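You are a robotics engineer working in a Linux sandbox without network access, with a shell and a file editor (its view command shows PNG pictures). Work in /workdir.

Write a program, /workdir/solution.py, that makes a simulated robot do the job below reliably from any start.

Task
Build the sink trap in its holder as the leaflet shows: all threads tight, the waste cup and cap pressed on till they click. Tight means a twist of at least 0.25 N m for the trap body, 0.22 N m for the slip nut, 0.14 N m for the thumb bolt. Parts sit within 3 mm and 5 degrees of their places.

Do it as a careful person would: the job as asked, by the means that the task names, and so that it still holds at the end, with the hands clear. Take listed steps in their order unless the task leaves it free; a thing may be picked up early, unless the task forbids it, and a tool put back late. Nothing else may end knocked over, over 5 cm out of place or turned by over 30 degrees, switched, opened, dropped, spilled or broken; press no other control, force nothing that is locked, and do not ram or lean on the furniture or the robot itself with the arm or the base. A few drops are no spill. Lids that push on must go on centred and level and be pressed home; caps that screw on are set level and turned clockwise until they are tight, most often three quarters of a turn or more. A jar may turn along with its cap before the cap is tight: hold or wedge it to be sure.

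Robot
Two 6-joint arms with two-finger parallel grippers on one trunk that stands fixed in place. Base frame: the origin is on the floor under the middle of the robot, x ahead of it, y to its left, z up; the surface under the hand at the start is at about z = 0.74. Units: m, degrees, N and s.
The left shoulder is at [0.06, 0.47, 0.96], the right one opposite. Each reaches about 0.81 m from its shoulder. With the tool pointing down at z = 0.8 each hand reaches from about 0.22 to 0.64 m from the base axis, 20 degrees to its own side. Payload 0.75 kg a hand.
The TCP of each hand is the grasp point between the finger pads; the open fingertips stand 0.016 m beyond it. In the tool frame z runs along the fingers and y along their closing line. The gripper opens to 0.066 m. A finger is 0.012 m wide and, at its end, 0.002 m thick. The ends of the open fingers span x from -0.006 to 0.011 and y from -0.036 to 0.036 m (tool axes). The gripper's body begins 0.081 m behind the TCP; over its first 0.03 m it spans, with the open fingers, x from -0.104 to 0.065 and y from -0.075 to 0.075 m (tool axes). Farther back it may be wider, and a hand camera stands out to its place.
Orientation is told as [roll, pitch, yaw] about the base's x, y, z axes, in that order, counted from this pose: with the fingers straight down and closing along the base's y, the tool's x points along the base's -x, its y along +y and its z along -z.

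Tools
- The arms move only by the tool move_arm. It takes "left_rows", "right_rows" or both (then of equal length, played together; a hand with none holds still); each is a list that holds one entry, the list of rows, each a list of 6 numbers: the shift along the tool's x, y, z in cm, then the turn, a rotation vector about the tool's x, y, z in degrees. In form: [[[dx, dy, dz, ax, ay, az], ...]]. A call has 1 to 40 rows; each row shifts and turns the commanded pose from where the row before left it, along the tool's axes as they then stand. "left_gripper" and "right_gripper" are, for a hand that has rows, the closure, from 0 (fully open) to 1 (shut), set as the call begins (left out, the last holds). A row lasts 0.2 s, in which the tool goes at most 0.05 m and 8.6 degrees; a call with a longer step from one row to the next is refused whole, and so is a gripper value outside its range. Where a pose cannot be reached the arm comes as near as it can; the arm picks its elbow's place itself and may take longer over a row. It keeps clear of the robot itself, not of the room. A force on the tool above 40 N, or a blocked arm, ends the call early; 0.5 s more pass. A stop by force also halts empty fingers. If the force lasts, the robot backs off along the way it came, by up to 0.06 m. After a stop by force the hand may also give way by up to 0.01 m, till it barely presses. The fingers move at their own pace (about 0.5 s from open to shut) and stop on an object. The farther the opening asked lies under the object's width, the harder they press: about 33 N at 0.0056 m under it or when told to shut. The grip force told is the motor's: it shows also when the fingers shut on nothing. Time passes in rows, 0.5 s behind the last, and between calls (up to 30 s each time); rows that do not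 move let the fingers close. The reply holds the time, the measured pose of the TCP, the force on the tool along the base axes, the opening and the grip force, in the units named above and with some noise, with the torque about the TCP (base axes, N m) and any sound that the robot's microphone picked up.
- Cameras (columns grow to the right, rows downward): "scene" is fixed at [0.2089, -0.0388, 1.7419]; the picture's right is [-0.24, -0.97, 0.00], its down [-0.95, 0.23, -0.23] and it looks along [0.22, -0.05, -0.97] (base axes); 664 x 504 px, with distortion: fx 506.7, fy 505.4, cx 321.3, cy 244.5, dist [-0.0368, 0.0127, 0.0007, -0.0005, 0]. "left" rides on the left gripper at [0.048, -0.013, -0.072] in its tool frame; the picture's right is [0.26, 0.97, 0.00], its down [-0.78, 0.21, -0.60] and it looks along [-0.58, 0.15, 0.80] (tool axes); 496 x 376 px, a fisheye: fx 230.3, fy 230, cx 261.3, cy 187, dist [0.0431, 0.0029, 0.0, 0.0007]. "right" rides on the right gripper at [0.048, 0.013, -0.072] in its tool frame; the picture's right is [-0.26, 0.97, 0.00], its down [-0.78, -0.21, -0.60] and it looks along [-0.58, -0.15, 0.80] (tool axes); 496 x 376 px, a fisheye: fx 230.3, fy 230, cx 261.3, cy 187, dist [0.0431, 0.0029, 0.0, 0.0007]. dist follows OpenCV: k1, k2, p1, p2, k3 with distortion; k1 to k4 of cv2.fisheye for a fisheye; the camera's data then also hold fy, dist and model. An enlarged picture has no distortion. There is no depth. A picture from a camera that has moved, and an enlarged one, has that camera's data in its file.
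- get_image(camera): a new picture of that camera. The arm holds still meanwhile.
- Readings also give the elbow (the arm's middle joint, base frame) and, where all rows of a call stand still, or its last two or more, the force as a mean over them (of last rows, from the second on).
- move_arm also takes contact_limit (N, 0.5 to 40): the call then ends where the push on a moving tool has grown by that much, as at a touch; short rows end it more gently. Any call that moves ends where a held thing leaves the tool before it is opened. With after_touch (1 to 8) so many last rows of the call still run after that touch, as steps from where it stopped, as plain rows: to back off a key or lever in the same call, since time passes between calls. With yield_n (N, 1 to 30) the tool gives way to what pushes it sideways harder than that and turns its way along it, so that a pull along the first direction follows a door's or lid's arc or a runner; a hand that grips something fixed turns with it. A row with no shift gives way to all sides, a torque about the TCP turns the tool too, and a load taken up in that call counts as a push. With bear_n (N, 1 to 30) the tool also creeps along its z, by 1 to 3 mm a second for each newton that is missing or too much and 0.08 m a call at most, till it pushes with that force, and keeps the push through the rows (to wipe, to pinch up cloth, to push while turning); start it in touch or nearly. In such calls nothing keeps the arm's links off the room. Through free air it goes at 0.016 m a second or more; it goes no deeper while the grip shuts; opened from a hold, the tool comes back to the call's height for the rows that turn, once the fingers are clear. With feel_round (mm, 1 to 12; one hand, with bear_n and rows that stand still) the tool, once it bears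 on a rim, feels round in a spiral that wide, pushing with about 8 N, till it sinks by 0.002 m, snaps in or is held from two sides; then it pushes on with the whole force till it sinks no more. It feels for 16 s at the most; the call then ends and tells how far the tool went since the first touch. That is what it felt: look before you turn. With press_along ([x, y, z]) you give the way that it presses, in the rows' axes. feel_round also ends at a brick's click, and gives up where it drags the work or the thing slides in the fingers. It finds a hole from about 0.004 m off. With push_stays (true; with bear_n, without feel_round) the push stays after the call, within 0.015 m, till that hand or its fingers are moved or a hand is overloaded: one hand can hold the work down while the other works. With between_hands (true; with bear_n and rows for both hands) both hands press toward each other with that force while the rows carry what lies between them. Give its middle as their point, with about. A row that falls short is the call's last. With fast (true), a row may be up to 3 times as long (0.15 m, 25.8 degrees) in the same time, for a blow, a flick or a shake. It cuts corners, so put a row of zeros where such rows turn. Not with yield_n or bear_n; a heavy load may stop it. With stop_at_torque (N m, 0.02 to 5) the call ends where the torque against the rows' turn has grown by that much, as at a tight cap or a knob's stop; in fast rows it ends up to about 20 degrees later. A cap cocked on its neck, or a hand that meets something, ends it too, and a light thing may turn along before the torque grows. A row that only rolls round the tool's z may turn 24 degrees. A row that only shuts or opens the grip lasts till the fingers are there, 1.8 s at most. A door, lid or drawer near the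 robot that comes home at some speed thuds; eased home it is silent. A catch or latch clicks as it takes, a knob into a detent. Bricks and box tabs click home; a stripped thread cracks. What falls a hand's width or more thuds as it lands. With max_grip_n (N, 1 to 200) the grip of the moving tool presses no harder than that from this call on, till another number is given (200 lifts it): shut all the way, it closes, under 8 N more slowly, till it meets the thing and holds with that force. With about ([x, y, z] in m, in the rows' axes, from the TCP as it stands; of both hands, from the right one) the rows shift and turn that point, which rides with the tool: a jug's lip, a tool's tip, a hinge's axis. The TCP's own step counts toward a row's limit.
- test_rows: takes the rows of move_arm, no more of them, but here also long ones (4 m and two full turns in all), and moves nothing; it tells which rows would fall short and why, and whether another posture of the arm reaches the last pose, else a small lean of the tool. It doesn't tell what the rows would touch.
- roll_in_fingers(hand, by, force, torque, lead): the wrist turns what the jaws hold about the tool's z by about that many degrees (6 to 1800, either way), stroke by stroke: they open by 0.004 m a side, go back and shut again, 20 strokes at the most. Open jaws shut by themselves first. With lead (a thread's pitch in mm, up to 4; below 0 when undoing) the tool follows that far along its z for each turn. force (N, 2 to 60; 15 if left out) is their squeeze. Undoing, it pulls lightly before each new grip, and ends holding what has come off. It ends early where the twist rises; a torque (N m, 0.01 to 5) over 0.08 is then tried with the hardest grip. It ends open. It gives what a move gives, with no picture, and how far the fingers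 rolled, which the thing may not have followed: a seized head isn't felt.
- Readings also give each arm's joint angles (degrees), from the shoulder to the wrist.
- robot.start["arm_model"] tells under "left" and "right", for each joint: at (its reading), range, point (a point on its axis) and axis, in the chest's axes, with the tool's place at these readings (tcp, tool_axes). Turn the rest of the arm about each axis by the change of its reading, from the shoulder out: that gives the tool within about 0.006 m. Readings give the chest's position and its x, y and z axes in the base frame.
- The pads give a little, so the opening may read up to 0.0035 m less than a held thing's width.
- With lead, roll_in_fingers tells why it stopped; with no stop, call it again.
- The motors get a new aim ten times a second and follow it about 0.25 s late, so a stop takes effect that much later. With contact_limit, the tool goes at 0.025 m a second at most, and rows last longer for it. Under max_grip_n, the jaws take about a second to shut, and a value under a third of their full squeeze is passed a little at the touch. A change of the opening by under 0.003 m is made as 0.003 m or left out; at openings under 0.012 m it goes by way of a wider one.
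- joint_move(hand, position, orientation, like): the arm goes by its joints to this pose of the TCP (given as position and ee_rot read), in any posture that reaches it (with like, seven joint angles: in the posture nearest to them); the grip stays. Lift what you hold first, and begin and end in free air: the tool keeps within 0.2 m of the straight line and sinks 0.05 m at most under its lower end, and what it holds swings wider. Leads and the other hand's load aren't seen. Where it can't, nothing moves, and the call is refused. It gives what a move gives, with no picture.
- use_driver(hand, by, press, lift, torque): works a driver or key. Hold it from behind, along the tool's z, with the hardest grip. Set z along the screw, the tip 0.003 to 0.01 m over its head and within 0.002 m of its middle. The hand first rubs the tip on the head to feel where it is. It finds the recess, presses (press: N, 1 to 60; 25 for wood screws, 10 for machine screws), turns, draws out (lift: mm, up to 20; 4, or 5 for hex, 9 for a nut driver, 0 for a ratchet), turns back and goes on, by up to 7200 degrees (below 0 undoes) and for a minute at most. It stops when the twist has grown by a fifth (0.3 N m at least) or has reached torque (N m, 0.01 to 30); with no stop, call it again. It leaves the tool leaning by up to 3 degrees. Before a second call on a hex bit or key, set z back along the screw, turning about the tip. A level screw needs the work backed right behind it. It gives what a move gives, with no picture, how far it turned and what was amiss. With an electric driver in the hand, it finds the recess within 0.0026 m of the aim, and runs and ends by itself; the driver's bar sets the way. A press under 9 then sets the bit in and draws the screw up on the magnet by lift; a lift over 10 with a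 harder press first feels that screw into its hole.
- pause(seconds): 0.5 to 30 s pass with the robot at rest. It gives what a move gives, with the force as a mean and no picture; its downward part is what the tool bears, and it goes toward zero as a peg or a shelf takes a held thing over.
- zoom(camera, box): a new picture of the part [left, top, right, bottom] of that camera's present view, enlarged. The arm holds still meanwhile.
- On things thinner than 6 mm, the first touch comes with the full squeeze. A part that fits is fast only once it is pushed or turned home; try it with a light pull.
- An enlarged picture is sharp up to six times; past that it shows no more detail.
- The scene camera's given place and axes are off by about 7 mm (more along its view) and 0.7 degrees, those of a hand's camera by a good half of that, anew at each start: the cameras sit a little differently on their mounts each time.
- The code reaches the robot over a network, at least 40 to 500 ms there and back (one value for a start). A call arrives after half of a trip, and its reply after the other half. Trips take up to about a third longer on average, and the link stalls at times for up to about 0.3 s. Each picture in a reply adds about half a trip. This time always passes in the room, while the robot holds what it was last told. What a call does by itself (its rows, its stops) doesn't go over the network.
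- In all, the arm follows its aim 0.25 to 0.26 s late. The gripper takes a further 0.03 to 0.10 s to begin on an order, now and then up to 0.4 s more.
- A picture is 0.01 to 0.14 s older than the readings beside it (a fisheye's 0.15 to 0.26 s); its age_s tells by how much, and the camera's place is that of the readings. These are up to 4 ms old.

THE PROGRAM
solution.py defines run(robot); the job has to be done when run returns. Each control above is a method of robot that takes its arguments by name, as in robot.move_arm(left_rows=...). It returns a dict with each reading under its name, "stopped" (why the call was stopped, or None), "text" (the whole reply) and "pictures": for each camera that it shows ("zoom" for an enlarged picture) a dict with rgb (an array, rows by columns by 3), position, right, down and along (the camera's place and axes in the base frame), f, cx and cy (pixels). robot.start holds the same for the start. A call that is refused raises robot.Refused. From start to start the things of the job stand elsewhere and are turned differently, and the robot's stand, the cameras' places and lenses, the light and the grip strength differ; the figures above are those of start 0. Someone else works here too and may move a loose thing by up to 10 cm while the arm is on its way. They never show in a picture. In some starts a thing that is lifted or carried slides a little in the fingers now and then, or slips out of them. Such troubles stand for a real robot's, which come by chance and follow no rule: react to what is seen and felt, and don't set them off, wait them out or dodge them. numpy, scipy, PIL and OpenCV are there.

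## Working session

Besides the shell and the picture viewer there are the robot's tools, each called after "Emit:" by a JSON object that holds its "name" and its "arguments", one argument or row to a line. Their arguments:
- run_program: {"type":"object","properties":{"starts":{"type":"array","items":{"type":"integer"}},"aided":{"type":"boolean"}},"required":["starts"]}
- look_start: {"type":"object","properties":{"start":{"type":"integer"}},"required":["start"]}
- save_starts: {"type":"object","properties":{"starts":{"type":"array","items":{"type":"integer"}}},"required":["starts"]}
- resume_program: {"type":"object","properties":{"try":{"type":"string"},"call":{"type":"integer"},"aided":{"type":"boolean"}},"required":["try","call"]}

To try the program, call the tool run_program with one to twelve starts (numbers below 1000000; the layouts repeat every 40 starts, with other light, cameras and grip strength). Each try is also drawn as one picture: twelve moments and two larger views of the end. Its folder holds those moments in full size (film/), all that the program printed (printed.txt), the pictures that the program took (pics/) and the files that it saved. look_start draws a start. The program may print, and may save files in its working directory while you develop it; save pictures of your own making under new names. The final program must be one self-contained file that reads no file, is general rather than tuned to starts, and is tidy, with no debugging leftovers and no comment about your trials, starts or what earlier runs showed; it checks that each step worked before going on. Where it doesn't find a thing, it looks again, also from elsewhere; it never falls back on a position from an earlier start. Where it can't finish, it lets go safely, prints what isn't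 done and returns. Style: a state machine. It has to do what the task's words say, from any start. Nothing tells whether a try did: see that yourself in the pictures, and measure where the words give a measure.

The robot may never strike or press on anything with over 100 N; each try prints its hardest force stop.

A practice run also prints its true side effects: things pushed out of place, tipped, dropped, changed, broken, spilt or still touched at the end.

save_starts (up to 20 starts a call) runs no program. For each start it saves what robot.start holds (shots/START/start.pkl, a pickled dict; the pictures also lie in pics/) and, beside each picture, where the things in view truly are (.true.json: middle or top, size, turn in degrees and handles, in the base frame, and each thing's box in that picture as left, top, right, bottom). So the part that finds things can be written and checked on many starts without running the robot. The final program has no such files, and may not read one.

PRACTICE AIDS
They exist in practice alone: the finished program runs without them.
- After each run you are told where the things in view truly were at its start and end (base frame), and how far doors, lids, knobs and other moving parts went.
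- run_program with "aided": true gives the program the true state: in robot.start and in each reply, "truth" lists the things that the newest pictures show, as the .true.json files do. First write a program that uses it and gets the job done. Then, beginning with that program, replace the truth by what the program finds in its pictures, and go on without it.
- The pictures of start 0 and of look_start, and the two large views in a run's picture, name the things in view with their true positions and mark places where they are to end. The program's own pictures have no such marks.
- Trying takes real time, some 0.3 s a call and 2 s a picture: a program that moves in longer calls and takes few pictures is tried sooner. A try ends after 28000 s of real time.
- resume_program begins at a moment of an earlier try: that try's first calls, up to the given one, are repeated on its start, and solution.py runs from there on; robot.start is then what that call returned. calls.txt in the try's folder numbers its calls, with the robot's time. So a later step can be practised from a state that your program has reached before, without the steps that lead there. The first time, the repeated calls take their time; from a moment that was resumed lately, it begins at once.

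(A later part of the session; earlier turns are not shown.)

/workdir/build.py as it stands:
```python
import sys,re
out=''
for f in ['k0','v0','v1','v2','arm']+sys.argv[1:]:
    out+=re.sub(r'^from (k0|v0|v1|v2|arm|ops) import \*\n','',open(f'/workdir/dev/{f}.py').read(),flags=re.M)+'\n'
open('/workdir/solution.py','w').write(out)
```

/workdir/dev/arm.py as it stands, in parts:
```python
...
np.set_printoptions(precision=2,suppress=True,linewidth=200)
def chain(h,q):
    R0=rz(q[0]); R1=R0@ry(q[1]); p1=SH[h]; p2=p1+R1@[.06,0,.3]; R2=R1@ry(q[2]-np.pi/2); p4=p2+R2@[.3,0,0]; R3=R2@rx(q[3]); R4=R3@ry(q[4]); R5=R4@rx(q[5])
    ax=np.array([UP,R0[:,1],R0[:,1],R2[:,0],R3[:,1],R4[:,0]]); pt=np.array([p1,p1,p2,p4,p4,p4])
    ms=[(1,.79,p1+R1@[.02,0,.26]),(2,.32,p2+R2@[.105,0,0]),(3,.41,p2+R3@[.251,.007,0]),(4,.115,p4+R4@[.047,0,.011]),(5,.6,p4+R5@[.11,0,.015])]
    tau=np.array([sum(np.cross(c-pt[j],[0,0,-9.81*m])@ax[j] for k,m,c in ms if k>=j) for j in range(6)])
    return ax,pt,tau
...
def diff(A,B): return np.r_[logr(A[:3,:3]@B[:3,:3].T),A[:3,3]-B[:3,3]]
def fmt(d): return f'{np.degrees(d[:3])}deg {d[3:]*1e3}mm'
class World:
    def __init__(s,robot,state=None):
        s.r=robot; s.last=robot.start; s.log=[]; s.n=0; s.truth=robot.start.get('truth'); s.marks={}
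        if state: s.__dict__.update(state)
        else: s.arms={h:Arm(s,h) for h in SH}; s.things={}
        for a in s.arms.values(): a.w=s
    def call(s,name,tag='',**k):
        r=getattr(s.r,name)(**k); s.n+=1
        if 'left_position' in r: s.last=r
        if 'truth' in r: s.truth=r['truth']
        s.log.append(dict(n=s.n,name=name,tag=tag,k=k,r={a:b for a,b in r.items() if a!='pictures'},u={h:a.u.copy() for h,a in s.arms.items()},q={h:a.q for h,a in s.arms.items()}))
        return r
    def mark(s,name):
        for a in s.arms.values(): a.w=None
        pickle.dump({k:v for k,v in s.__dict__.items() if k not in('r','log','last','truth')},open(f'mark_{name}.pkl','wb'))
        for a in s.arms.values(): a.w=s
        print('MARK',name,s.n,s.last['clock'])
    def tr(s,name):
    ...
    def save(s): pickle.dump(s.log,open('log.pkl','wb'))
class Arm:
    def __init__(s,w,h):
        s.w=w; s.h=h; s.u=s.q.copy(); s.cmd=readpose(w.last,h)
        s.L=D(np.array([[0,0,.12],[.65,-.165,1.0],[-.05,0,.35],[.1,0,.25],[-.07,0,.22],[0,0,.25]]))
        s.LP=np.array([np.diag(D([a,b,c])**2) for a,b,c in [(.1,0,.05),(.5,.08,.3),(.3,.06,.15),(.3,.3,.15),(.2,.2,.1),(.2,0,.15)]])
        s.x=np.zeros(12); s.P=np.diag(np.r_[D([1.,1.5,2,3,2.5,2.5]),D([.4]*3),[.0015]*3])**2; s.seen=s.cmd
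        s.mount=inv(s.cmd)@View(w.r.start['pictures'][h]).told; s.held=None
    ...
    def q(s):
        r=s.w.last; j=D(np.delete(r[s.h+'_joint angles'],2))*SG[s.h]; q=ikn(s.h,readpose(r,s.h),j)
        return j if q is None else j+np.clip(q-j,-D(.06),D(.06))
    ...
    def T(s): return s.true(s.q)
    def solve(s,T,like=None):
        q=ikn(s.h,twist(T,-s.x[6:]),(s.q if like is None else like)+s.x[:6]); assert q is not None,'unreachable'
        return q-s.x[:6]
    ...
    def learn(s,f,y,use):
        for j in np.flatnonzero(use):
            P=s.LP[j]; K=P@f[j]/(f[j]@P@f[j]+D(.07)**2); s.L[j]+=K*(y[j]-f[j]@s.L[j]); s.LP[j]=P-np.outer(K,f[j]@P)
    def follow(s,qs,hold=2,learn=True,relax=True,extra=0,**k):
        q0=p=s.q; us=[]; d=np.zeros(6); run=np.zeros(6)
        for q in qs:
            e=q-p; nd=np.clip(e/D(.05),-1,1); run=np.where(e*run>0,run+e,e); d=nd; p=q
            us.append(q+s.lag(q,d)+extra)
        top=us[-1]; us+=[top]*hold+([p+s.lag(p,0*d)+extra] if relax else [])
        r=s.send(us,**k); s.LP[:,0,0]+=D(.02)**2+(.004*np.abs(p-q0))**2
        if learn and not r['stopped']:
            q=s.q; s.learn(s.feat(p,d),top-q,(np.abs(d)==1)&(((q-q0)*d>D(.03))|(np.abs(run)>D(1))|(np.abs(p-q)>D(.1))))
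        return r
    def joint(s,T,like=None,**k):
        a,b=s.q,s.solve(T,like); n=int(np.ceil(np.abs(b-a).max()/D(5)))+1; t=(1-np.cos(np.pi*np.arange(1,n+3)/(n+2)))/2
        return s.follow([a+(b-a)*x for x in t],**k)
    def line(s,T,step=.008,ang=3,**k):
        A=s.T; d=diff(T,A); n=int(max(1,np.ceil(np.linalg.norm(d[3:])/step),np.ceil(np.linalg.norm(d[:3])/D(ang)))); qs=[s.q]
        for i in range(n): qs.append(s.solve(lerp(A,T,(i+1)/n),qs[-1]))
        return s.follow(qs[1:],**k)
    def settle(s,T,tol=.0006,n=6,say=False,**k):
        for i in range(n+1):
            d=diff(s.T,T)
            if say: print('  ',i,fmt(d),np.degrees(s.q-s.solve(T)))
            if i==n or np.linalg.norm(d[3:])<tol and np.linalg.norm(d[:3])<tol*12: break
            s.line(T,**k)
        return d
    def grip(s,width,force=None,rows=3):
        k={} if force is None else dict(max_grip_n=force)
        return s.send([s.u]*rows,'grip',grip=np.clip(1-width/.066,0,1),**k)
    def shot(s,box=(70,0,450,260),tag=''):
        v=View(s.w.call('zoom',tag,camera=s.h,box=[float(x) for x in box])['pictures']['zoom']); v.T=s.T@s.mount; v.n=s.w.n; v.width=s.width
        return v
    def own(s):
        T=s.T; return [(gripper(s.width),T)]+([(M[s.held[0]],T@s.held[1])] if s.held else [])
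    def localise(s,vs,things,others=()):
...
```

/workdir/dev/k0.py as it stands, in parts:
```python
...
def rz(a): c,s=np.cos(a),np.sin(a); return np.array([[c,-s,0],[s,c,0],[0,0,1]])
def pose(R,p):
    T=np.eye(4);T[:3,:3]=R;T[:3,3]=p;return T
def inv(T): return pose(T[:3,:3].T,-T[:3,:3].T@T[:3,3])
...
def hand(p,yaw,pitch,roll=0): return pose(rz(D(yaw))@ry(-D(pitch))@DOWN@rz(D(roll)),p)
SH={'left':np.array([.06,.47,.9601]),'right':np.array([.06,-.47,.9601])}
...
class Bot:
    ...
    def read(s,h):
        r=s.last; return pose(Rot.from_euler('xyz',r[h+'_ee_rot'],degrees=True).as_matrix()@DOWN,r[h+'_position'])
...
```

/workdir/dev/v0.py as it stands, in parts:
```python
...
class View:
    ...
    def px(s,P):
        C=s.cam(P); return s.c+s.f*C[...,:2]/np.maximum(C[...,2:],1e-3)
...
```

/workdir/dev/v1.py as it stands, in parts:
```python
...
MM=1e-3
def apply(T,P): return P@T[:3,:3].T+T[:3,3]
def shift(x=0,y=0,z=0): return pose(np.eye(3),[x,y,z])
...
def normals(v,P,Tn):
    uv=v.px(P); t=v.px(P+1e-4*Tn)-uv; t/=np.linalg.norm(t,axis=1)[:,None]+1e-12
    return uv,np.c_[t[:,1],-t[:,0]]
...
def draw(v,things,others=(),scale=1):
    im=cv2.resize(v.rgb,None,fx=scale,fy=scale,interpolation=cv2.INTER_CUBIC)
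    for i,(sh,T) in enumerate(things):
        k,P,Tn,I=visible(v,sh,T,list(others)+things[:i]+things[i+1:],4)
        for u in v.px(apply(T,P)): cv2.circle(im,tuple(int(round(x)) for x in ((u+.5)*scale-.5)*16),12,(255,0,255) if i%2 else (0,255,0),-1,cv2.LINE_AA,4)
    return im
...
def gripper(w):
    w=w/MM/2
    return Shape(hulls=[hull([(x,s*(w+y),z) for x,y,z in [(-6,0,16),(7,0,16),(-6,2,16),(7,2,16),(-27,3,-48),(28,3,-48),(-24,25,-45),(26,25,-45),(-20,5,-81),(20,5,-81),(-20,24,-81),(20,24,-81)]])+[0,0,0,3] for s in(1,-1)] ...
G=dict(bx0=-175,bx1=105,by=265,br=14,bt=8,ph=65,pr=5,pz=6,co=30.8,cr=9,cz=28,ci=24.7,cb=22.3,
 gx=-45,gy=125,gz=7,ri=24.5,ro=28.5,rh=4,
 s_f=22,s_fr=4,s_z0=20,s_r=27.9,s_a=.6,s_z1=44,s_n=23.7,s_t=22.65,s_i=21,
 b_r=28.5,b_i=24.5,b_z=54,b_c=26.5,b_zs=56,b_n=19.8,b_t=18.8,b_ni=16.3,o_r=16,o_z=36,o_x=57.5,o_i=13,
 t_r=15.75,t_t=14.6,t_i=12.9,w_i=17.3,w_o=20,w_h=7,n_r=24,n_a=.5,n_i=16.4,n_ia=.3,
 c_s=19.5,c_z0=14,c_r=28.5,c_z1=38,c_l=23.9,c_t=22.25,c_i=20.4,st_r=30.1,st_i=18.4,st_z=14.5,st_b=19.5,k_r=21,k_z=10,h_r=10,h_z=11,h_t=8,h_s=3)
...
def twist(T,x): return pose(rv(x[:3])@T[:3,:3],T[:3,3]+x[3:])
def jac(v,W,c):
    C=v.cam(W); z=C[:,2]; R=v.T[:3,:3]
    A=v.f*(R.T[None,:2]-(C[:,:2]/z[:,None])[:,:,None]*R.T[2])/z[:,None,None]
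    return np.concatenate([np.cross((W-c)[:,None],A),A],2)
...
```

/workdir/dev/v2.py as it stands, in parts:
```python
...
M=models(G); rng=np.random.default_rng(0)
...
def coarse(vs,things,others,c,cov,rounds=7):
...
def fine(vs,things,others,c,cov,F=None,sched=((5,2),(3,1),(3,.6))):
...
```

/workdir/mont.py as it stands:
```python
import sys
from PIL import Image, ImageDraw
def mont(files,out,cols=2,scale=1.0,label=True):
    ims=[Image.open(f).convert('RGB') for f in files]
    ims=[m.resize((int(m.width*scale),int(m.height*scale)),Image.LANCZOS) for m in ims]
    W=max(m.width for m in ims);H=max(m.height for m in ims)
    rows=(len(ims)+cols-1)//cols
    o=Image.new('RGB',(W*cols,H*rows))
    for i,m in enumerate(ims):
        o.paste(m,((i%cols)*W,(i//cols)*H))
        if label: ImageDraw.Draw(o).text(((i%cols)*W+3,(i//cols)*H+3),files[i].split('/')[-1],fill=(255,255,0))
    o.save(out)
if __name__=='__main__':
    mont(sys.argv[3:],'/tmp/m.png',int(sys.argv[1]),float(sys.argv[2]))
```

View /tmp/m.png

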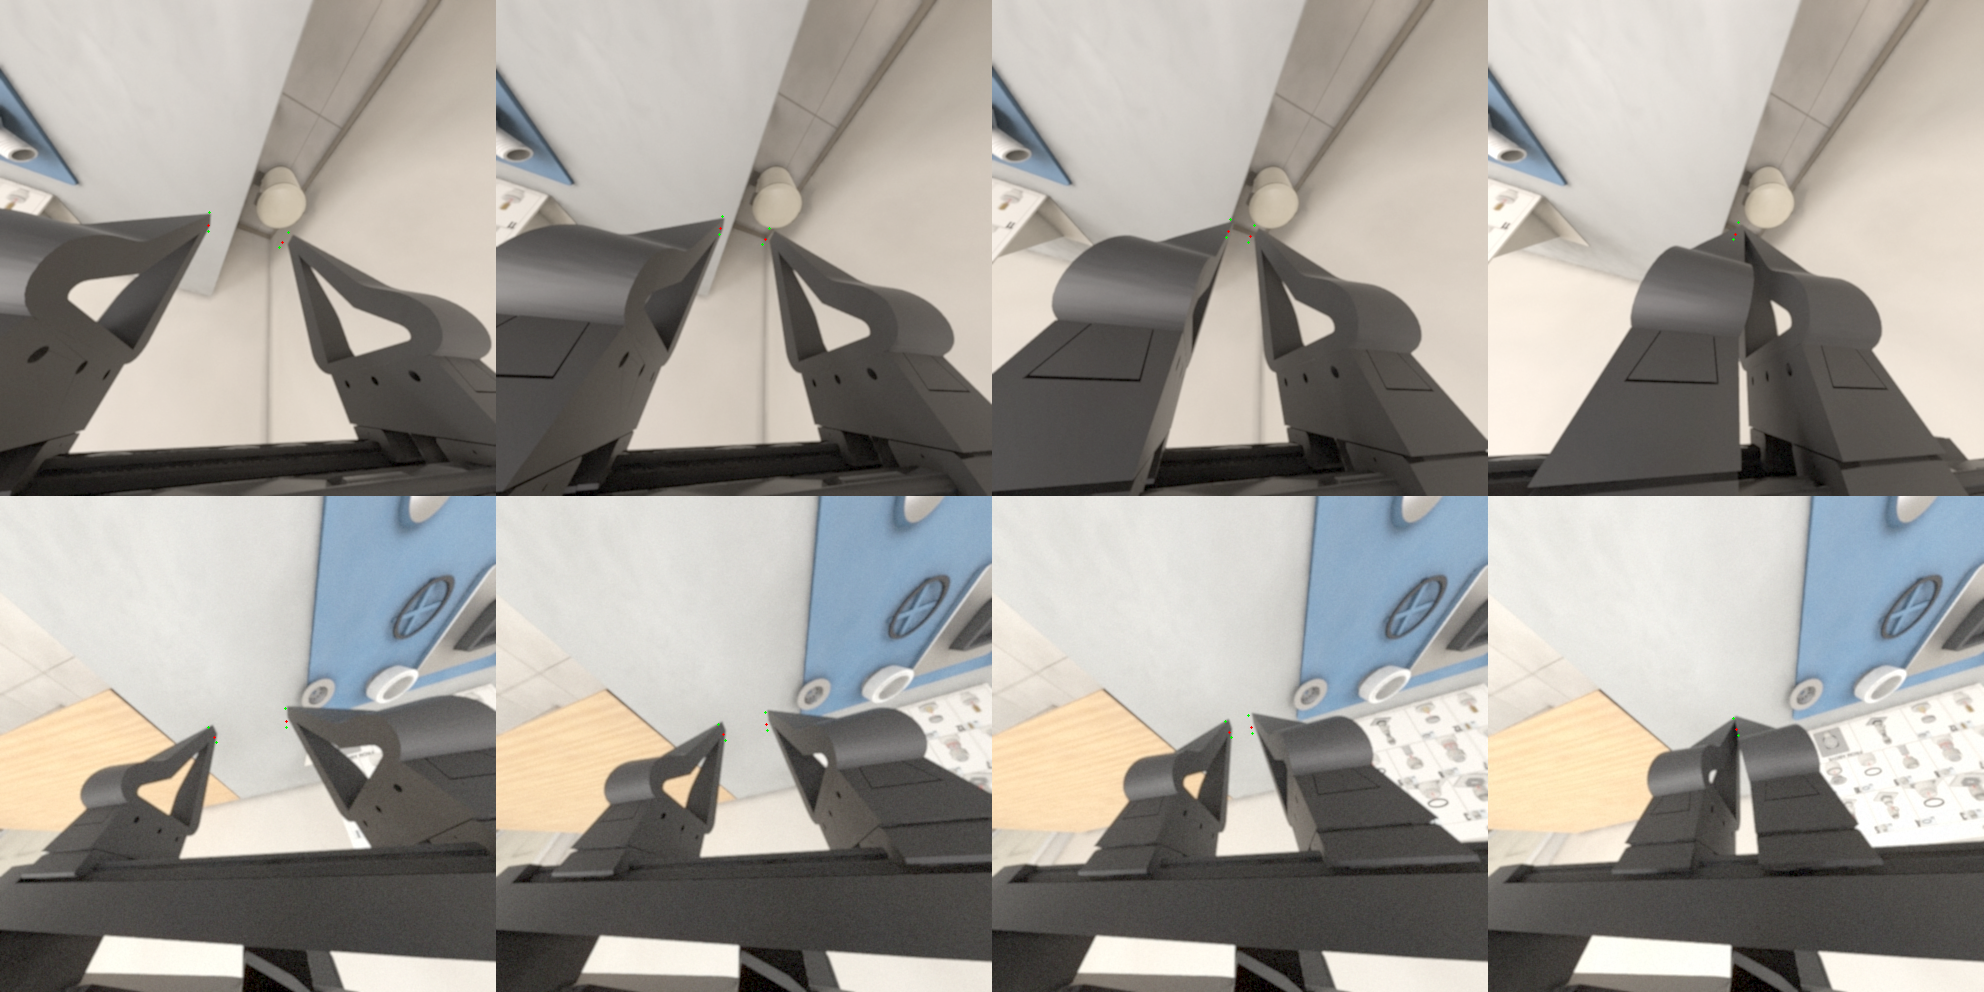

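```bash
cd /workdir/dev; cat > t11.py <<'EOF'
from arm import *
from scipy.optimize import least_squares
V=[];mounts=[]
for s in (0,4,8,13):
  for h in SH:
    for wd in (.066,.04,.02):
        rgb,f,c,mount,w=pickle.load(open(f'../runs/010_start{s}/fing_{h}_{wd}.pkl','rb'))
        v=View(dict(rgb=rgb,f=f,cx=c[0],cy=c[1],right=mount[:3,0],down=mount[:3,1],along=mount[:3,2],position=mount[:3,3])); v.w=w; v.k=len(mounts); v.name=(s,h)
        g=cv2.GaussianBlur(v.img.max(2),(0,0),.8); V.append(v)
    mounts.append(v.told)
# params: tip near x, tip far x, tip thickness, far base x, base y, outer x at -12, outer y at -12, near base x
g0=np.array([8,-4,1.5,-27,3,17,9,28.]); 
def lines(g):
    xn,xf,th,bx,by,ox,oy,nx=g
    return [((xf,0,16),(bx,by,-48),.04,.85,'B'),((xn,th,16),(ox,oy,-12),.06,.8,'C'),((xn,0,16),(xf,0,16),.25,.75,'E')]
def pts(g,w):
    P=[];Tn=[];I=[]
    for sg in(1,-1):
        for i,(a,b,t0,t1,n) in enumerate(lines(g)):
            a,b=[np.array([p[0],sg*(p[1]+w/2e-3),p[2]])*MM for p in(a,b)]; t=np.linspace(t0,t1,[16,12,3][i])
            P.append(a+np.outer(t,b-a)); Tn.append(np.tile((b-a)/np.linalg.norm(b-a)*sg*[1,-1,1][i],(len(t),1))); I+=[i]*len(t)
    return np.vstack(P),np.vstack(Tn),np.array(I)
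def edge(v,uv,n,reach):
    s=np.arange(-reach-1,reach+1.01,.25); q=(uv[:,None]+s[None,:,None]*n[:,None]).astype(np.float32); pr=cv2.remap(np.log(v.img.max(2)+30),q[...,0],q[...,1],cv2.INTER_CUBIC)
    g=(pr[:,6:]-pr[:,:-6]); s=s[3:-3]; k=g.argmax(1); return s[k],g.max(1)
x=np.r_[g0,np.zeros(48)]
def setv(x):
    for v in V: v.T=twist(mounts[v.k],x[8+6*v.k:14+6*v.k]*[.01,.01,.01,MM,MM,MM])
for reach in (16,12,8,5,3,2,2):
    setv(x); obs=[]
    for v in V:
        P,Tn,I=pts(x[:8],v.w); uv,n=normals(v,P,Tn); o,st=edge(v,uv,n,reach); ok=(st>.2)&((v.w>.03)|((P[:,1]*v.T[1,3])<0)); obs.append((uv+o[:,None]*n,n,ok))
    def res(x):
        setv(x); return np.concatenate([((v.px(pts(x[:8],v.w)[0])-t)*n).sum(1)[ok]/.4 for v,(t,n,ok) in zip(V,obs)]+[(x[:8]-g0)/(reach>5 and .3 or 2),x[8:]/np.tile([.5,.5,.5,4,4,4],8)*2])
    r=least_squares(res,x,loss='soft_l1',max_nfev=12); x=r.x; print(reach,np.median(np.abs(r.fun))*.4,len(r.fun),x[:8])
print(x[8:].reshape(8,6)); setv(x); ims=[]
for v in V[::3]:
    im=cv2.resize((255*(v.rgb[170:370,130:390]/255.)**.6).astype(np.uint8),None,fx=2,fy=2,interpolation=cv2.INTER_CUBIC)
    P,Tn,I=pts(x[:8],v.w); uv,n=normals(v,P,Tn)
    for u,m in zip(uv,n): 
        u=(u-[130,170]+.5)*2-.5; cv2.line(im,tuple((u*16).astype(int).tolist()),tuple(((u+m*4)*16).astype(int).tolist()),(255,0,0),1,cv2.LINE_AA,4)
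    ims.append(im)
cv2.imwrite('/tmp/m.png',np.vstack([np.hstack(ims[:2]),np.hstack(ims[2:4])])[...,::-1])
EOF
OMP_NUM_THREADS=1 python3 t11.py
```

```text
16 2.000980032584589 419 [ -0.47  11.06   1.61 -27.09  14.3    4.76   8.93  28.  ]
12 1.8218681870897477 896 [ 1.5  19.47 -4.38  5.83  3.54 -6.86  7.5  28.  ]
8 0.9324440065877877 1001 [  6.39  19.65  -1.32  -0.13   7.34 -12.99   5.52  28.  ]
5 0.38834188710408557 933 [ 0.06 13.96  0.55 -0.76  9.99 -8.92  2.24 28.  ]
3 0.2576398836064569 984 [ -0.41  12.03  -0.01  -2.3   11.14 -11.34   3.15  28.  ]
2 0.20728237963869667 950 [ -0.68  11.53   0.09  -2.74  11.68 -10.99   3.01  28.  ]
2 0.23300627823720743 953 [ -0.53  11.13   0.04  -2.74  11.92 -10.97   3.01  28.  ]
[[-0.27 -1.55 -0.17 -2.23 -2.37  7.01]
 [ 0.27 -0.46  0.03 -1.63 -2.   -3.52]
 [-0.12  0.73 -0.16  1.65  6.32 -6.  ]
 [ 1.28  0.03  0.14  1.54  0.2  -1.44]
 [-1.1   0.07 -0.05  1.89 -1.32  0.33]
 [ 0.39 -0.01  0.08  0.67 -1.48  0.9 ]
 [-1.37  0.39 -0.   -2.75 -3.48  0.37]
 [ 0.97 -0.05  0.01 -0.17  2.99  2.41]]
```

View /tmp/m.png

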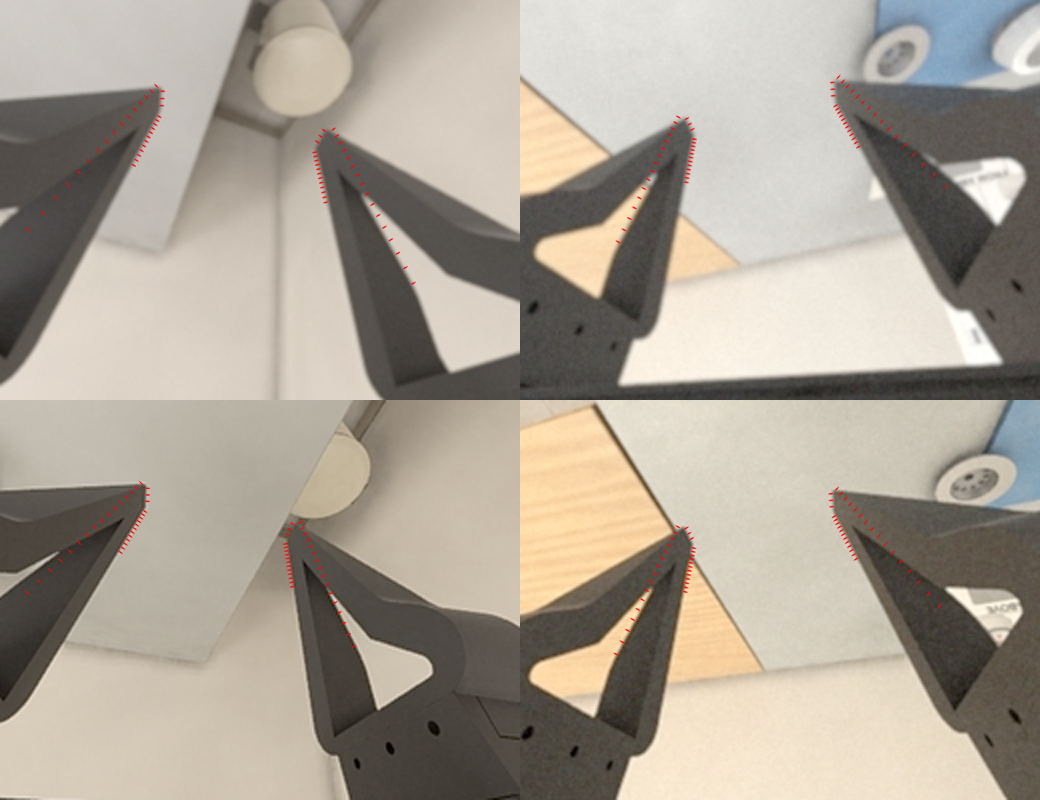

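```bash
cd /workdir/dev; sed -i 's/\*sg\*\[1,-1,1\]\[i\]/*sg*[-1,1,-1][i]/' t11.py; OMP_NUM_THREADS=1 python3 t11.py
```

```text
16 0.1538417085953575 1284 [  7.88  -0.96   2.25 -26.1    6.85  14.28  13.25  28.  ]
12 0.1362325638713367 1294 [  7.75  -1.52   1.87 -25.29   6.62  13.68  13.03  28.  ]
8 0.08501134557518503 1294 [  7.73  -1.5    2.08 -25.22   6.59  13.75  13.08  28.  ]
5 0.058679900424966625 1292 [  8.18  -0.9    2.4  -24.6    6.59  14.06  13.87  28.  ]
3 0.07428989789638059 1283 [  8.08  -0.85   2.79 -24.58   6.58  14.22  13.56  28.  ]
2 0.04212230607105049 1282 [  7.96  -0.88   3.11 -24.47   6.55  14.3   13.35  28.  ]
2 0.03972187229075538 1282 [  7.98  -0.86   3.04 -24.52   6.56  14.32  13.36  28.  ]
[[-0.12  0.04 -0.39 -3.9  -2.35  6.58]
 [ 0.58  0.04 -0.07 -2.27 -1.8  -2.6 ]
 [ 0.23  0.08 -0.88  1.67  6.2  -6.1 ]
 [ 0.6  -0.03  0.13  1.2  -0.35 -1.56]
 [-0.04 -0.12  0.11  1.51 -0.37 -0.17]
 [-0.09 -0.06  0.36  0.38 -1.77  1.27]
 [-0.22  0.22  0.74 -3.23 -2.13 -0.16]
 [ 0.14 -0.18 -0.52 -0.55  1.99  1.79]]
```

View /tmp/m.png

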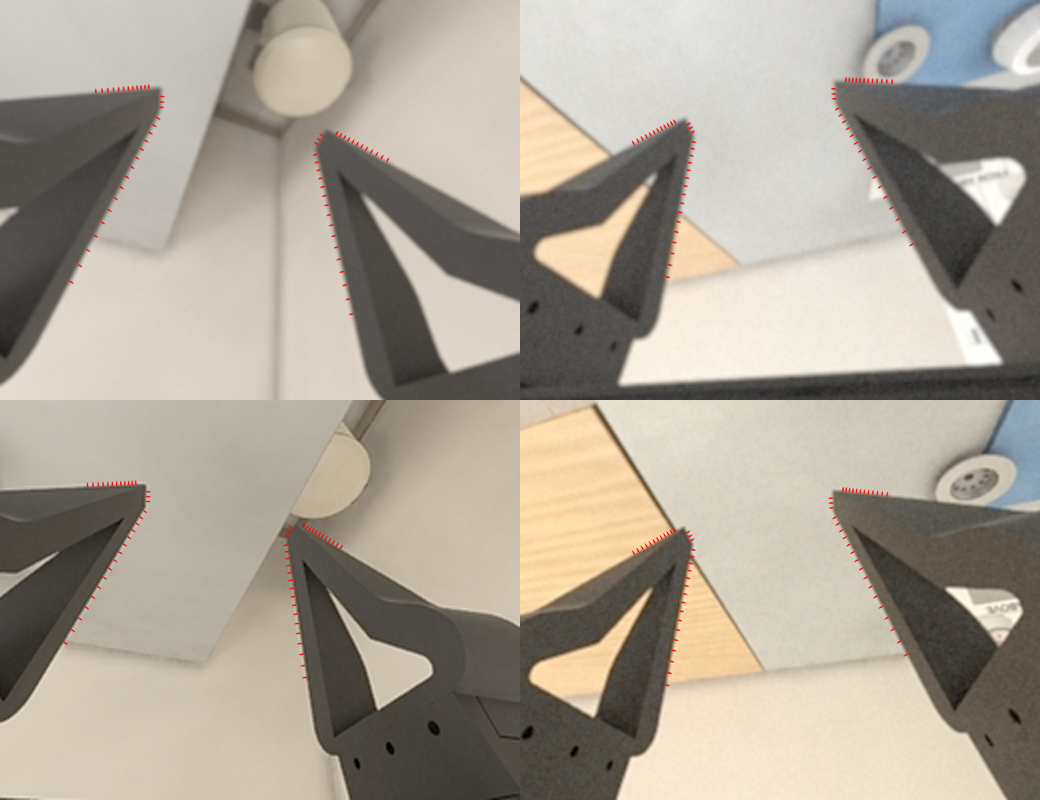

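```bash
cd /workdir
python3 - <<'EOF'
s=open('/workdir/dev/arm.py').read()
s=s.replace("f[j]@P@f[j]+D(.07)**2)","f[j]@P@f[j]+D([.06,.08,.12,.3,.2,.35][j])**2)")
s=s.replace("s.LP[:,0,0]+=D(.02)**2+(.004*np.abs(p-q0))**2","s.LP[:,0,0]+=D(.01)**2+(.003*np.abs(p-q0))**2")
s=s.replace("[[0,0,.12],[.65,-.165,1.0],[-.05,0,.35],[.1,0,.25],[-.07,0,.22],[0,0,.25]]","[[0,0,.12],[.3,-.11,1.04],[-.1,-.01,.39],[0,.3,.2],[-.15,.05,.16],[0,0,.1]]")
s=s.replace("[(.1,0,.05),(.5,.08,.3),(.3,.06,.15),(.3,.3,.15),(.2,.2,.1),(.2,0,.15)]","[(.3,0,.04),(.4,.06,.1),(.3,.04,.08),(1,.3,.08),(.3,.15,.06),(1,0,.06)]")
s=s.replace("def chain(h,q):","_out=open('out.txt','a',buffering=1)\ndef print(*a): _out.write(' '.join(str(x) for x in a)+'\\n')\ndef chain(h,q):",1) if 0 else s
open('/workdir/dev/arm.py','w').write(s)
s=open('/workdir/build.py').read()
s=s.replace("out=''","out='''def print(*a): open('out.txt','a').write(' '.join(str(x) for x in a)+'\\\\n')\n'''")
open('/workdir/build.py','w').write(s)
s=open('/workdir/dev/v1.py').read()
s=s.replace("[(-6,0,16),(7,0,16),(-6,2,16),(7,2,16),(-27,3,-48),(28,3,-48),(-24,25,-45),(26,25,-45),(-20,5,-81),(20,5,-81),(-20,24,-81),(20,24,-81)]])+[0,0,0,3]","[(-1,0,16),(8,0,16),(-1,3,16),(8,3,16),(-24.5,6.5,-48),(31.5,6.5,-48),(-7,13.4,-12),(14.3,13.4,-12),(-14,27,-40),(21,27,-40),(-20,7,-81),(27,7,-81),(-18,26,-81),(25,26,-81)]])+[0,0,0,1]")
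open('/workdir/dev/v1.py','w').write(s)
EOF
cat > dev/ops.py <<'EOF'
from arm import *
PINCH=np.array([.0065,0,.014]); BZ=.748
def calibrate(a):
    v=a.shot((130,80,390,300)); m0=a.mount; x=np.zeros(6); P=[];Tn=[]
    for sg in(1,-1):
        for A,B,t0,t1,n,pol in (((-.86,0,16),(-24.5,6.56,-48),.04,.6,16,-1),((8,3.04,16),(14.3,13.36,-12),.06,.8,12,1),((8,0,16),(-.86,0,16),.25,.75,3,-1)):
            A,B=[np.array([p[0],sg*(p[1]+a.width/2e-3),p[2]])*MM for p in(A,B)]; P.append(A+np.outer(np.linspace(t0,t1,n),B-A)); Tn+=[(B-A)/np.linalg.norm(B-A)*sg*pol]*n
    P,Tn=np.vstack(P),np.array(Tn); lg=np.log(v.img.max(2)+30); Pi=np.diag(1/np.array([.005]*3+[.004]*3)**2); F=shift(*m0[:3,3]); v.T=m0; loc=apply(inv(F),P)
    for reach in (40,25,15,8,4,3):
        W=apply(F,loc); uv,n=normals(v,W,Tn); s=np.arange(-reach-2,reach+2.01,.25); q=(uv[:,None]+s[None,:,None]*n[:,None]).astype(np.float32)
        pr=cv2.remap(lg,q[...,0],q[...,1],cv2.INTER_CUBIC,borderMode=cv2.BORDER_REPLICATE); g=pr[:,12:]-pr[:,:-12]; o=s[6:-6][g.argmax(1)]; ok=g.max(1)>.2
        J=np.einsum('nk,nkj->nj',n,jac(v,W,F[:3,3])); d=np.zeros(6)
        for it in range(8):
            wt=ok/(1+(o-J@d)**2/(reach/5)**2); d=np.linalg.solve((J.T*wt)@J+Pi,(J.T*wt)@o-Pi@x)
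        F=twist(F,d); x+=d
    a.mount=shift(*m0[:3,3])@inv(F)@m0; print('mount',a.h,fmt(diff(a.mount,m0)),np.mean(ok&(np.abs(o)<1)))
def setup(w):
    c=np.array(w.tr('trap holder')[0][0])-[.0005,0,0]; w.c=c; w.things={'board':shift(c[0],c[1],BZ),'ring1':shift(c[0]-.045,c[1]+.125,.7555),'ring2':shift(c[0]-.045,c[1]-.125,.7555)}; w.fixed=set(w.things)
def shape(n): return M[n.rstrip('12')]
HT=dict(sed=.056,body=.068,tube=.095,washer=.007,nut=.02,cup=.041,strainer=.017,cap=.014,bolt=.042,ring=.0038)
def scene(w,names): return [(shape(n),w.things[n]) for n in names]
def hand_at(p,yaw,pitch,roll=0): return hand(p,yaw,pitch,roll)@shift(*-PINCH)
def radial(h,p): return np.degrees(np.arctan2(p[1]-SH[h][1],p[0]-SH[h][0]))
def look(a,box=(70,0,450,260),loc=True):
    w=a.w; v=a.shot(box)
    if loc: a.localise([v],scene(w,w.fixed),scene(w,set(w.things)-w.fixed))
    return v
def fit(v,name,T,others,ang,pos,rounds=5):
    ang,pos=np.broadcast_to(ang,3),np.broadcast_to(pos,3); cov=np.diag(np.r_[D(ang),np.array(pos)*MM])**2; c=apply(T,np.array([0,0,HT[name.rstrip('12')]/2])); th=[(shape(name),T)]; best=None
    for tr in range(2):
        F=coarse([v],th,others,c,cov,rounds) if tr else None; r=fine([v],th,others,c,cov,F)
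        if best is None or r[2]>best[2]: best=r
    F,H,q,n=best; T2=F@shift(*-c)@T; print(f'fit {name} #{v.n} q={q:.2f} n={n}',fmt(diff(T2,T)),'sd',fmt(np.sqrt(np.diag(np.linalg.inv(H+np.linalg.inv(cov)))))); return T2
def fitloose(a,v,name,ang=(.3,.3,5),pos=(2,2,.7)):
    w=a.w; w.things[name]=fit(v,name,w.things[name],scene(w,set(w.things)-{name})+a.own(),ang,pos); return w.things[name]
def fitheld(a,v,ang=3,pos=1.5):
    n,g=a.held; T=fit(v,n,a.T@g,scene(a.w,a.w.things)+a.own()[:1],ang,pos); a.held=(n,inv(a.T)@T); return T
def show(a,v):
    cv2.imwrite(f'd{v.n:03d}.png',draw(v,scene(a.w,a.w.things)+a.own()[1:],a.own()[:1])[...,::-1])
def tilt(T): return np.degrees(np.arccos(min(1,T[2,2])))
def state(a,t=''): print(t,'z',round(apply(a.T,PINCH)[2]*1e3,1),'F',a.F,'Tq',a.Tq,'w',a.width,'gf',a.w.last[a.h+'_grip_force'],[l for l in a.w.last['text'].split('\n') if 'sound' in l or 'hear' in l])
def truthpose(w,name,k=0):
    c,yaw,t=w.tr(name)[k]; return pose(rz(D(yaw)),np.array(c)-[0,0,HT[name]/2])
def pick(a,name,h,pitch,yaw=None,force=None,open=.066,width=0,off=(0,0,0)):
    w=a.w; p=w.things[name][:3,3]; yaw=radial(a.h,p) if yaw is None else yaw; G=lambda:hand_at(apply(w.things[name],np.array([0,0,h]))+off,yaw,pitch)
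    up=HT[name.rstrip('12')]-h
    a.joint(shift(0,0,up+.06)@G()); v=look(a); a.line(shift(0,0,up+.015)@G(),grip=1-open/.066); v=look(a); w.fixed.discard(name); fitloose(a,v,name); show(a,v)
    a.settle(shift(0,0,up+.004)@G(),.0012); print('at',fmt(a.settle(G(),.0009))); T0=a.T
    a.grip(width,force,rows=8); state(a,'gripped'); print('moved',fmt(diff(a.T,T0))); a.held=(name.rstrip('12'),inv(a.T)@w.things.pop(name))
def held_to(a,T): return T@inv(a.held[1])
def release(a,name,T=None,width=.066):
    a.w.things[name]=a.T@a.held[1] if T is None else T; a.held=None; a.grip(width,200,rows=4)
def yawof(T): return np.arctan2(T[1,0]-T[0,1],T[0,0]+T[1,1])
EOF
cat > dev/x6.py <<'EOF'
def run(robot):
    w=World(robot); L,R=w.arms['left'],w.arms['right']
    try:
        for a,sg in((L,1),(R,-1)): a.joint(hand([.42,.42*sg,1.0],0,10)); calibrate(a)
        w.call('get_image',camera='scene'); setup(w)
        for n in('sed','body','tube','washer','nut','cup','strainer','cap'): w.things[n]=truthpose(w,n)
        w.things['body']=shift(.553,.205,BZ)@pose(rz(np.pi),[0,0,0])
        a=L; a.joint(hand([.45,.1,.95],-40,20)); show(a,look(a))
        w.mark('a')
        pick(a,'sed',.034,30); a.line(shift(0,0,.05)@a.T); v=look(a); fitheld(a,v); show(a,v); print(w.tr('sed'))
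        goal=pose(rz(D(-90)),[w.c[0],w.c[1],BZ+.032])
        a.line(held_to(a,shift(0,0,.015)@goal),step=.02)
        for i in range(2):
            v=look(a); fitheld(a,v); show(a,v); print(fmt(a.settle(held_to(a,goal))),w.tr('sed'))
        w.mark('b')
        for z in np.arange(.028,-.004,-.003):
            goal[2,3]=BZ+z; a.line(held_to(a,goal),learn=False); print(round(z,3),fmt(diff(a.T@a.held[1],goal)),w.tr('sed')); state(a)
        v=look(a); fitheld(a,v); show(a,v)
        release(a,'sed'); a.line(shift(0,0,.05)@a.T); v=look(a); print(fitloose(a,v,'sed',1,1)[:3,3]*1e3,w.tr('sed')); show(a,v); w.fixed.add('sed')
        w.mark('c')
    finally: w.save()
EOF
python3 build.py ops x6
```

```text
(no output)
```

Emit:
{"name": "run_program", "arguments": {
  "starts": [4],
  "aided": true
}}

```text
start 4: the program crashed; ended at 9 s after 5 calls; force stops 0; side effects: none; picture: runs/011_start4/film.png
truly, at the start (base frame, m): sediment cup middle [0.553, 0.11, 0.776], turned -90.0 degrees; sealing ring middle [0.458, 0.11, 0.757], turned -90.0 degrees; dip tube middle [0.338, 0.184, 0.795], turned -66.0 degrees; red washer middle [0.377, 0.082, 0.751], turned 8.0 degrees; sealing ring middle [0.458, -0.14, 0.757], turned -90.0 degrees; waste strainer middle [0.554, -0.291, 0.754], turned 92.0 degrees; trap body middle [0.538, 0.205, 0.782], turned -90.0 degrees; slip nut middle [0.324, -0.06, 0.757], turned -32.0 degrees; waste cup middle [0.553, -0.14, 0.768], turned -90.0 degrees; thumb bolt middle [0.402, -0.028, 0.758], turned 80.0 degrees; waste cap middle [0.372, -0.243, 0.755], turned -166.0 degrees; blue work board middle [0.468, -0.015, 0.751], turned -90.0 degrees; trap holder middle [0.503, -0.015, 0.762], turned -90.0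 degrees
truly, at the end (base frame, m): sediment cup middle [0.553, 0.11, 0.776], turned -90.0 degrees; sealing ring middle [0.458, 0.11, 0.757], turned -90.0 degrees; dip tube middle [0.338, 0.184, 0.795], turned -66.0 degrees; red washer middle [0.377, 0.082, 0.751], turned 8.0 degrees; sealing ring middle [0.458, -0.14, 0.757], turned -90.0 degrees; waste strainer middle [0.554, -0.291, 0.754], turned 92.0 degrees; trap body middle [0.538, 0.205, 0.782], turned -90.0 degrees; slip nut middle [0.324, -0.06, 0.757], turned -32.0 degrees; waste cup middle [0.553, -0.14, 0.768], turned -90.0 degrees; thumb bolt middle [0.402, -0.028, 0.758], turned 80.0 degrees; waste cap middle [0.372, -0.243, 0.755], turned -166.0 degrees
Traceback (most recent call last):
  File "solution.py", line 435, in run
    w.call('get_image',camera='scene'); setup(w)
                                        ~~~~~^^^
  File "solution.py", line 394, in setup
    c=np.array(w.tr('trap holder')[0][0])-[.0005,0,0]; w.c=c; w.things={'board':shift(c[0],c[1],BZ),'ring1':shift(c[0]-.045,c[1]+.125,.7555),'ring2':shift(c[0]-.045,c[1]-.125,.7555)}; w.fixed=set(w.things)
               ~~~~~~~~~~~~~~~~~~~^^^
IndexError: list index out of range
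```

```bash
cd /workdir; d=$(ls -d runs/* | tail -1); cat $d/out.txt; python3 mont.py 3 1 $d/d*.png
```

```text
mount left [ 0.16  0.07 -0.52]deg [ 1.83  5.99 -6.72]mm 0.9032258064516129
mount right [ 0.24 -0.12 -0.06]deg [ 1.92 -0.74 -3.39]mm 0.8870967741935484Traceback (most recent call last):
  File "/workdir/mont.py", line 14, in <module>
    mont(sys.argv[3:],'/tmp/m.png',int(sys.argv[1]),float(sys.argv[2]))
    ~~~~^^^^^^^^^^^^^^^^^^^^^^^^^^^^^^^^^^^^^^^^^^^^^^^^^^^^^^^^^^^^^^^
  File "/workdir/mont.py", line 4, in mont
    ims=[Image.open(f).convert('RGB') for f in files]
         ~~~~~~~~~~^^^
    fp = builtins.open(filename, "rb")
FileNotFoundError: [Errno 2] No such file or directory: 'runs/011_start4/d*.png'
```

```bash
cd /workdir; python3 -c "
import pickle
L=pickle.load(open('runs/011_start4/log.pkl','rb'))
for e in L: print(e['name'],[t['name'] for t in e['r'].get('truth',[])])
print(L[-1]['r']['text'][:600]); print(L[-2]['r']['text'][:600])"; cat runs/011_start4/calls.txt | cut -c1-150
```

```text
move_arm ['sediment cup', 'sealing ring', 'dip tube', 'red washer', 'sealing ring', 'waste strainer', 'trap body', 'slip nut', 'waste cup', 'thumb bolt', 'waste cap', 'blue work board', 'trap holder']
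zoom ['sediment cup', 'sealing ring', 'dip tube', 'red washer', 'sealing ring', 'waste strainer', 'trap body', 'slip nut', 'waste cup', 'thumb bolt', 'waste cap', 'blue work board', 'trap holder']
move_arm ['sediment cup', 'sealing ring', 'dip tube', 'red washer', 'sealing ring', 'waste strainer', 'trap body', 'slip nut', 'waste cup', 'thumb bolt', 'waste cap']
zoom ['sediment cup', 'sealing ring', 'dip tube', 'red washer', 'sealing ring', 'waste strainer', 'trap body', 'slip nut', 'waste cup', 'thumb bolt', 'waste cap']
get_image ['sediment cup', 'sealing ring', 'dip tube', 'red washer', 'sealing ring', 'waste strainer', 'trap body', 'slip nut', 'waste cup', 'thumb bolt', 'waste cap']
taken
1.59 times; it has an f, cx and cy of its own
1 3.7 s move_arm
2 3.9 s zoom
3 7.8 s move_arm
4 8.0 s zoom
5 8.4 s get_image
```

```bash
cd /workdir; python3 - <<'EOF'
s=open('dev/ops.py').read()
s=s.replace("c=np.array(w.tr('trap holder')[0][0])-[.0005,0,0]","c=np.array([t for t in w.r.start['truth'] if t['name']=='trap holder'][0]['centre'])-[.0005,0,0]")
open('dev/ops.py','w').write(s)
EOF
python3 build.py ops x6
cat > last.sh <<'EOF'
cd /workdir; d=$(ls -d runs/* | tail -1); cat $d/out.txt; ls $d/d*.png >/dev/null 2>&1 && python3 mont.py ${1:-3} ${2:-1} $d/d*.png
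EOF
```

```text
(no output)
```

Emit:
{"name": "run_program", "arguments": {
  "starts": [4],
  "aided": true
}}

```text
start 4: the program crashed; ended at 13 s after 7 calls; force stops 0; side effects: none; picture: runs/012_start4/film.png
truly, at the start (base frame, m): sediment cup middle [0.553, 0.11, 0.776], turned -90.0 degrees; sealing ring middle [0.458, 0.11, 0.757], turned -90.0 degrees; dip tube middle [0.338, 0.184, 0.795], turned -66.0 degrees; red washer middle [0.377, 0.082, 0.751], turned 8.0 degrees; sealing ring middle [0.458, -0.14, 0.757], turned -90.0 degrees; waste strainer middle [0.554, -0.291, 0.754], turned 92.0 degrees; trap body middle [0.538, 0.205, 0.782], turned -90.0 degrees; slip nut middle [0.324, -0.06, 0.757], turned -32.0 degrees; waste cup middle [0.553, -0.14, 0.768], turned -90.0 degrees; thumb bolt middle [0.402, -0.028, 0.758], turned 80.0 degrees; waste cap middle [0.372, -0.243, 0.755], turned -166.0 degrees; blue work board middle [0.468, -0.015, 0.751], turned -90.0 degrees; trap holder middle [0.503, -0.015, 0.762], turned -90.0 degrees
truly, at the end (base frame, m): sediment cup middle [0.553, 0.11, 0.776], turned -90.0 degrees; sealing ring middle [0.458, 0.11, 0.757], turned -90.0 degrees; dip tube middle [0.338, 0.184, 0.795], turned -66.0 degrees; red washer middle [0.377, 0.082, 0.751], turned 8.0 degrees; sealing ring middle [0.458, -0.14, 0.757], turned -90.0 degrees; waste strainer middle [0.554, -0.291, 0.754], turned 92.0 degrees; trap body middle [0.538, 0.205, 0.782], turned -90.0 degrees; slip nut middle [0.324, -0.06, 0.757], turned -32.0 degrees; waste cup middle [0.553, -0.14, 0.768], turned -90.0 degrees; thumb bolt middle [0.402, -0.028, 0.758], turned 80.0 degrees; waste cap middle [0.372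, -0.243, 0.755], turned -166.0 degrees; trap holder middle [0.503, -0.015, 0.762], turned -90.0 degrees; blue work board middle [0.468, -0.015, 0.751], turned -90.0 degrees; sink trap leaflet middle [0.76, -0.09, 0.873], turned -89.0 degrees
Traceback (most recent call last):
  File "solution.py", line 439, in run
    w.mark('a')
    ~~~~~~^^^^^
  File "solution.py", line 280, in mark
    pickle.dump({k:v for k,v in s.__dict__.items() if k not in('r','log','last','truth')},open(f'mark_{name}.pkl','wb'))
    ~~~~~~~~~~~^^^^^^^^^^^^^^^^^^^^^^^^^^^^^^^^^^^^^^^^^^^^^^^^^^^^^^^^^^^^^^^^^^^^^^^^^^^^^^^^^^^^^^^^^^^^^^^^^^^^^^^^^
_pickle.PicklingError: Can't pickle <class '<run_path>.Arm'>: import of module '<run_path>' failed
```

```bash
sh /workdir/last.sh
```

```text
mount left [ 0.17  0.06 -0.53]deg [ 1.84  5.98 -6.75]mm 0.8870967741935484
mount right [ 0.24 -0.12 -0.06]deg [ 1.92 -0.74 -3.38]mm 0.8870967741935484
loc left #7 q=0.88 n=592 [-1.5  -0.64  0.97]deg [-3.23 -4.11  1.38]mm
```

View /tmp/m.png

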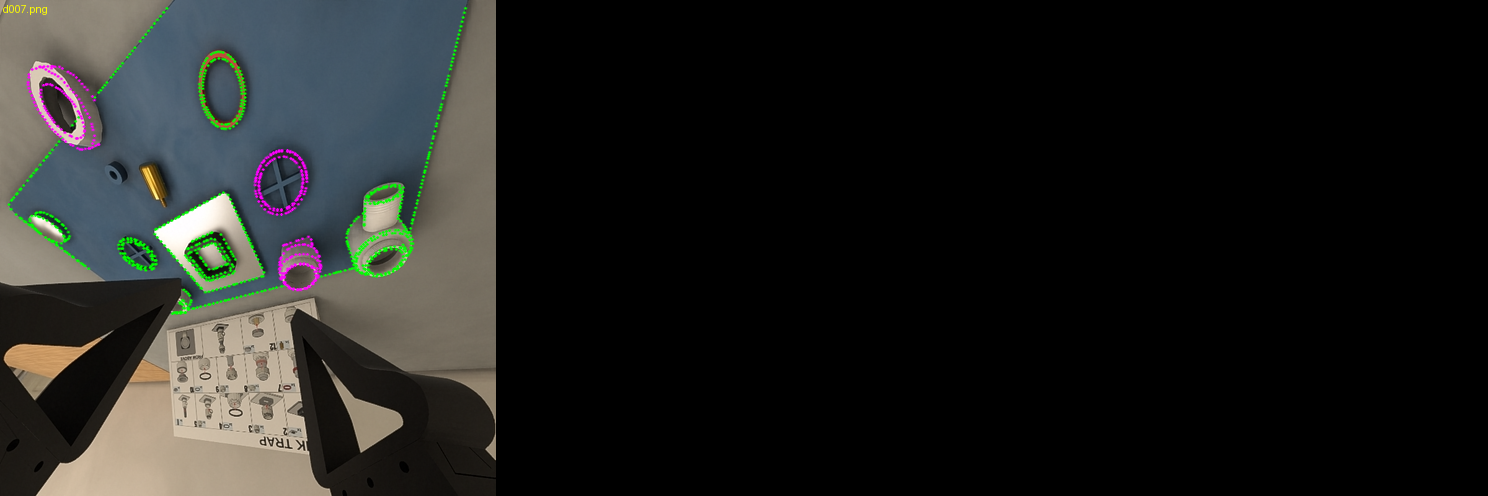

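```bash
cd /workdir; python3 - <<'EOF'
s=open('dev/arm.py').read()
a=s.index("        if state: s.__dict__"); b=s.index("    def call(s,name")
s=s[:a]+"""        if state:
            s.__dict__.update(pickle.load(open(state,'rb')))
            for h,d in s.arms.items(): s.arms[h]=Arm.__new__(Arm); s.arms[h].__dict__.update(d,w=s)
        else: s.arms={h:Arm(s,h) for h in SH}; s.things={}
"""+s[b:]
a=s.index("        for a in s.arms.values(): a.w=None"); b=s.index("        print('MARK'")
s=s[:a]+"""        d={k:v for k,v in s.__dict__.items() if k not in('r','log','last','truth')}; d['arms']={h:dict(a.__dict__,w=None) for h,a in s.arms.items()}
        pickle.dump(d,open(f'mark_{name}.pkl','wb'))
"""+s[b:]
open('dev/arm.py','w').write(s)
EOF
python3 build.py ops x6
```

```text
(no output)
```

Emit:
{"name": "run_program", "arguments": {
  "starts": [4],
  "aided": true
}}

```text
start 4: the program ran to its end; ended at 89 s after 54 calls; force stops 0; side effects: none; picture: runs/013_start4/film.png
truly, at the start (base frame, m): sediment cup middle [0.553, 0.11, 0.776], turned -90.0 degrees; sealing ring middle [0.458, 0.11, 0.757], turned -90.0 degrees; dip tube middle [0.338, 0.184, 0.795], turned -66.0 degrees; red washer middle [0.377, 0.082, 0.751], turned 8.0 degrees; sealing ring middle [0.458, -0.14, 0.757], turned -90.0 degrees; waste strainer middle [0.554, -0.291, 0.754], turned 92.0 degrees; trap body middle [0.538, 0.205, 0.782], turned -90.0 degrees; slip nut middle [0.324, -0.06, 0.757], turned -32.0 degrees; waste cup middle [0.553, -0.14, 0.768], turned -90.0 degrees; thumb bolt middle [0.402, -0.028, 0.758], turned 80.0 degrees; waste cap middle [0.372, -0.243, 0.755], turned -166.0 degrees; blue work board middle [0.468, -0.015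, 0.751], turned -90.0 degrees; trap holder middle [0.503, -0.015, 0.762], turned -90.0 degrees
truly, at the end (base frame, m): sediment cup middle [0.504, -0.016, 0.786], turned -90.0 degrees; sealing ring middle [0.458, 0.11, 0.757], turned -90.0 degrees; dip tube middle [0.338, 0.184, 0.795], turned -67.0 degrees; red washer middle [0.377, 0.082, 0.751], turned 8.0 degrees; sealing ring middle [0.458, -0.14, 0.757], turned -90.0 degrees; waste strainer middle [0.555, -0.291, 0.754], turned 92.0 degrees; trap body middle [0.538, 0.204, 0.782], turned -90.0 degrees; slip nut middle [0.324, -0.06, 0.757], turned -32.0 degrees; waste cup middle [0.553, -0.141, 0.768], turned -90.0 degrees; thumb bolt middle [0.403, -0.026, 0.758], turned 71.0 degrees; waste cap middle [0.372, -0.243, 0.755], turned -166.0 degrees; trap holder middle [0.504, -0.016, 0.762], turned -90.0 degrees; blue work board middle [0.468, -0.015, 0.751], turned -90.0 degrees; sink trap leaflet middle [0.76, -0.09, 0.873], turned -89.0 degrees
```

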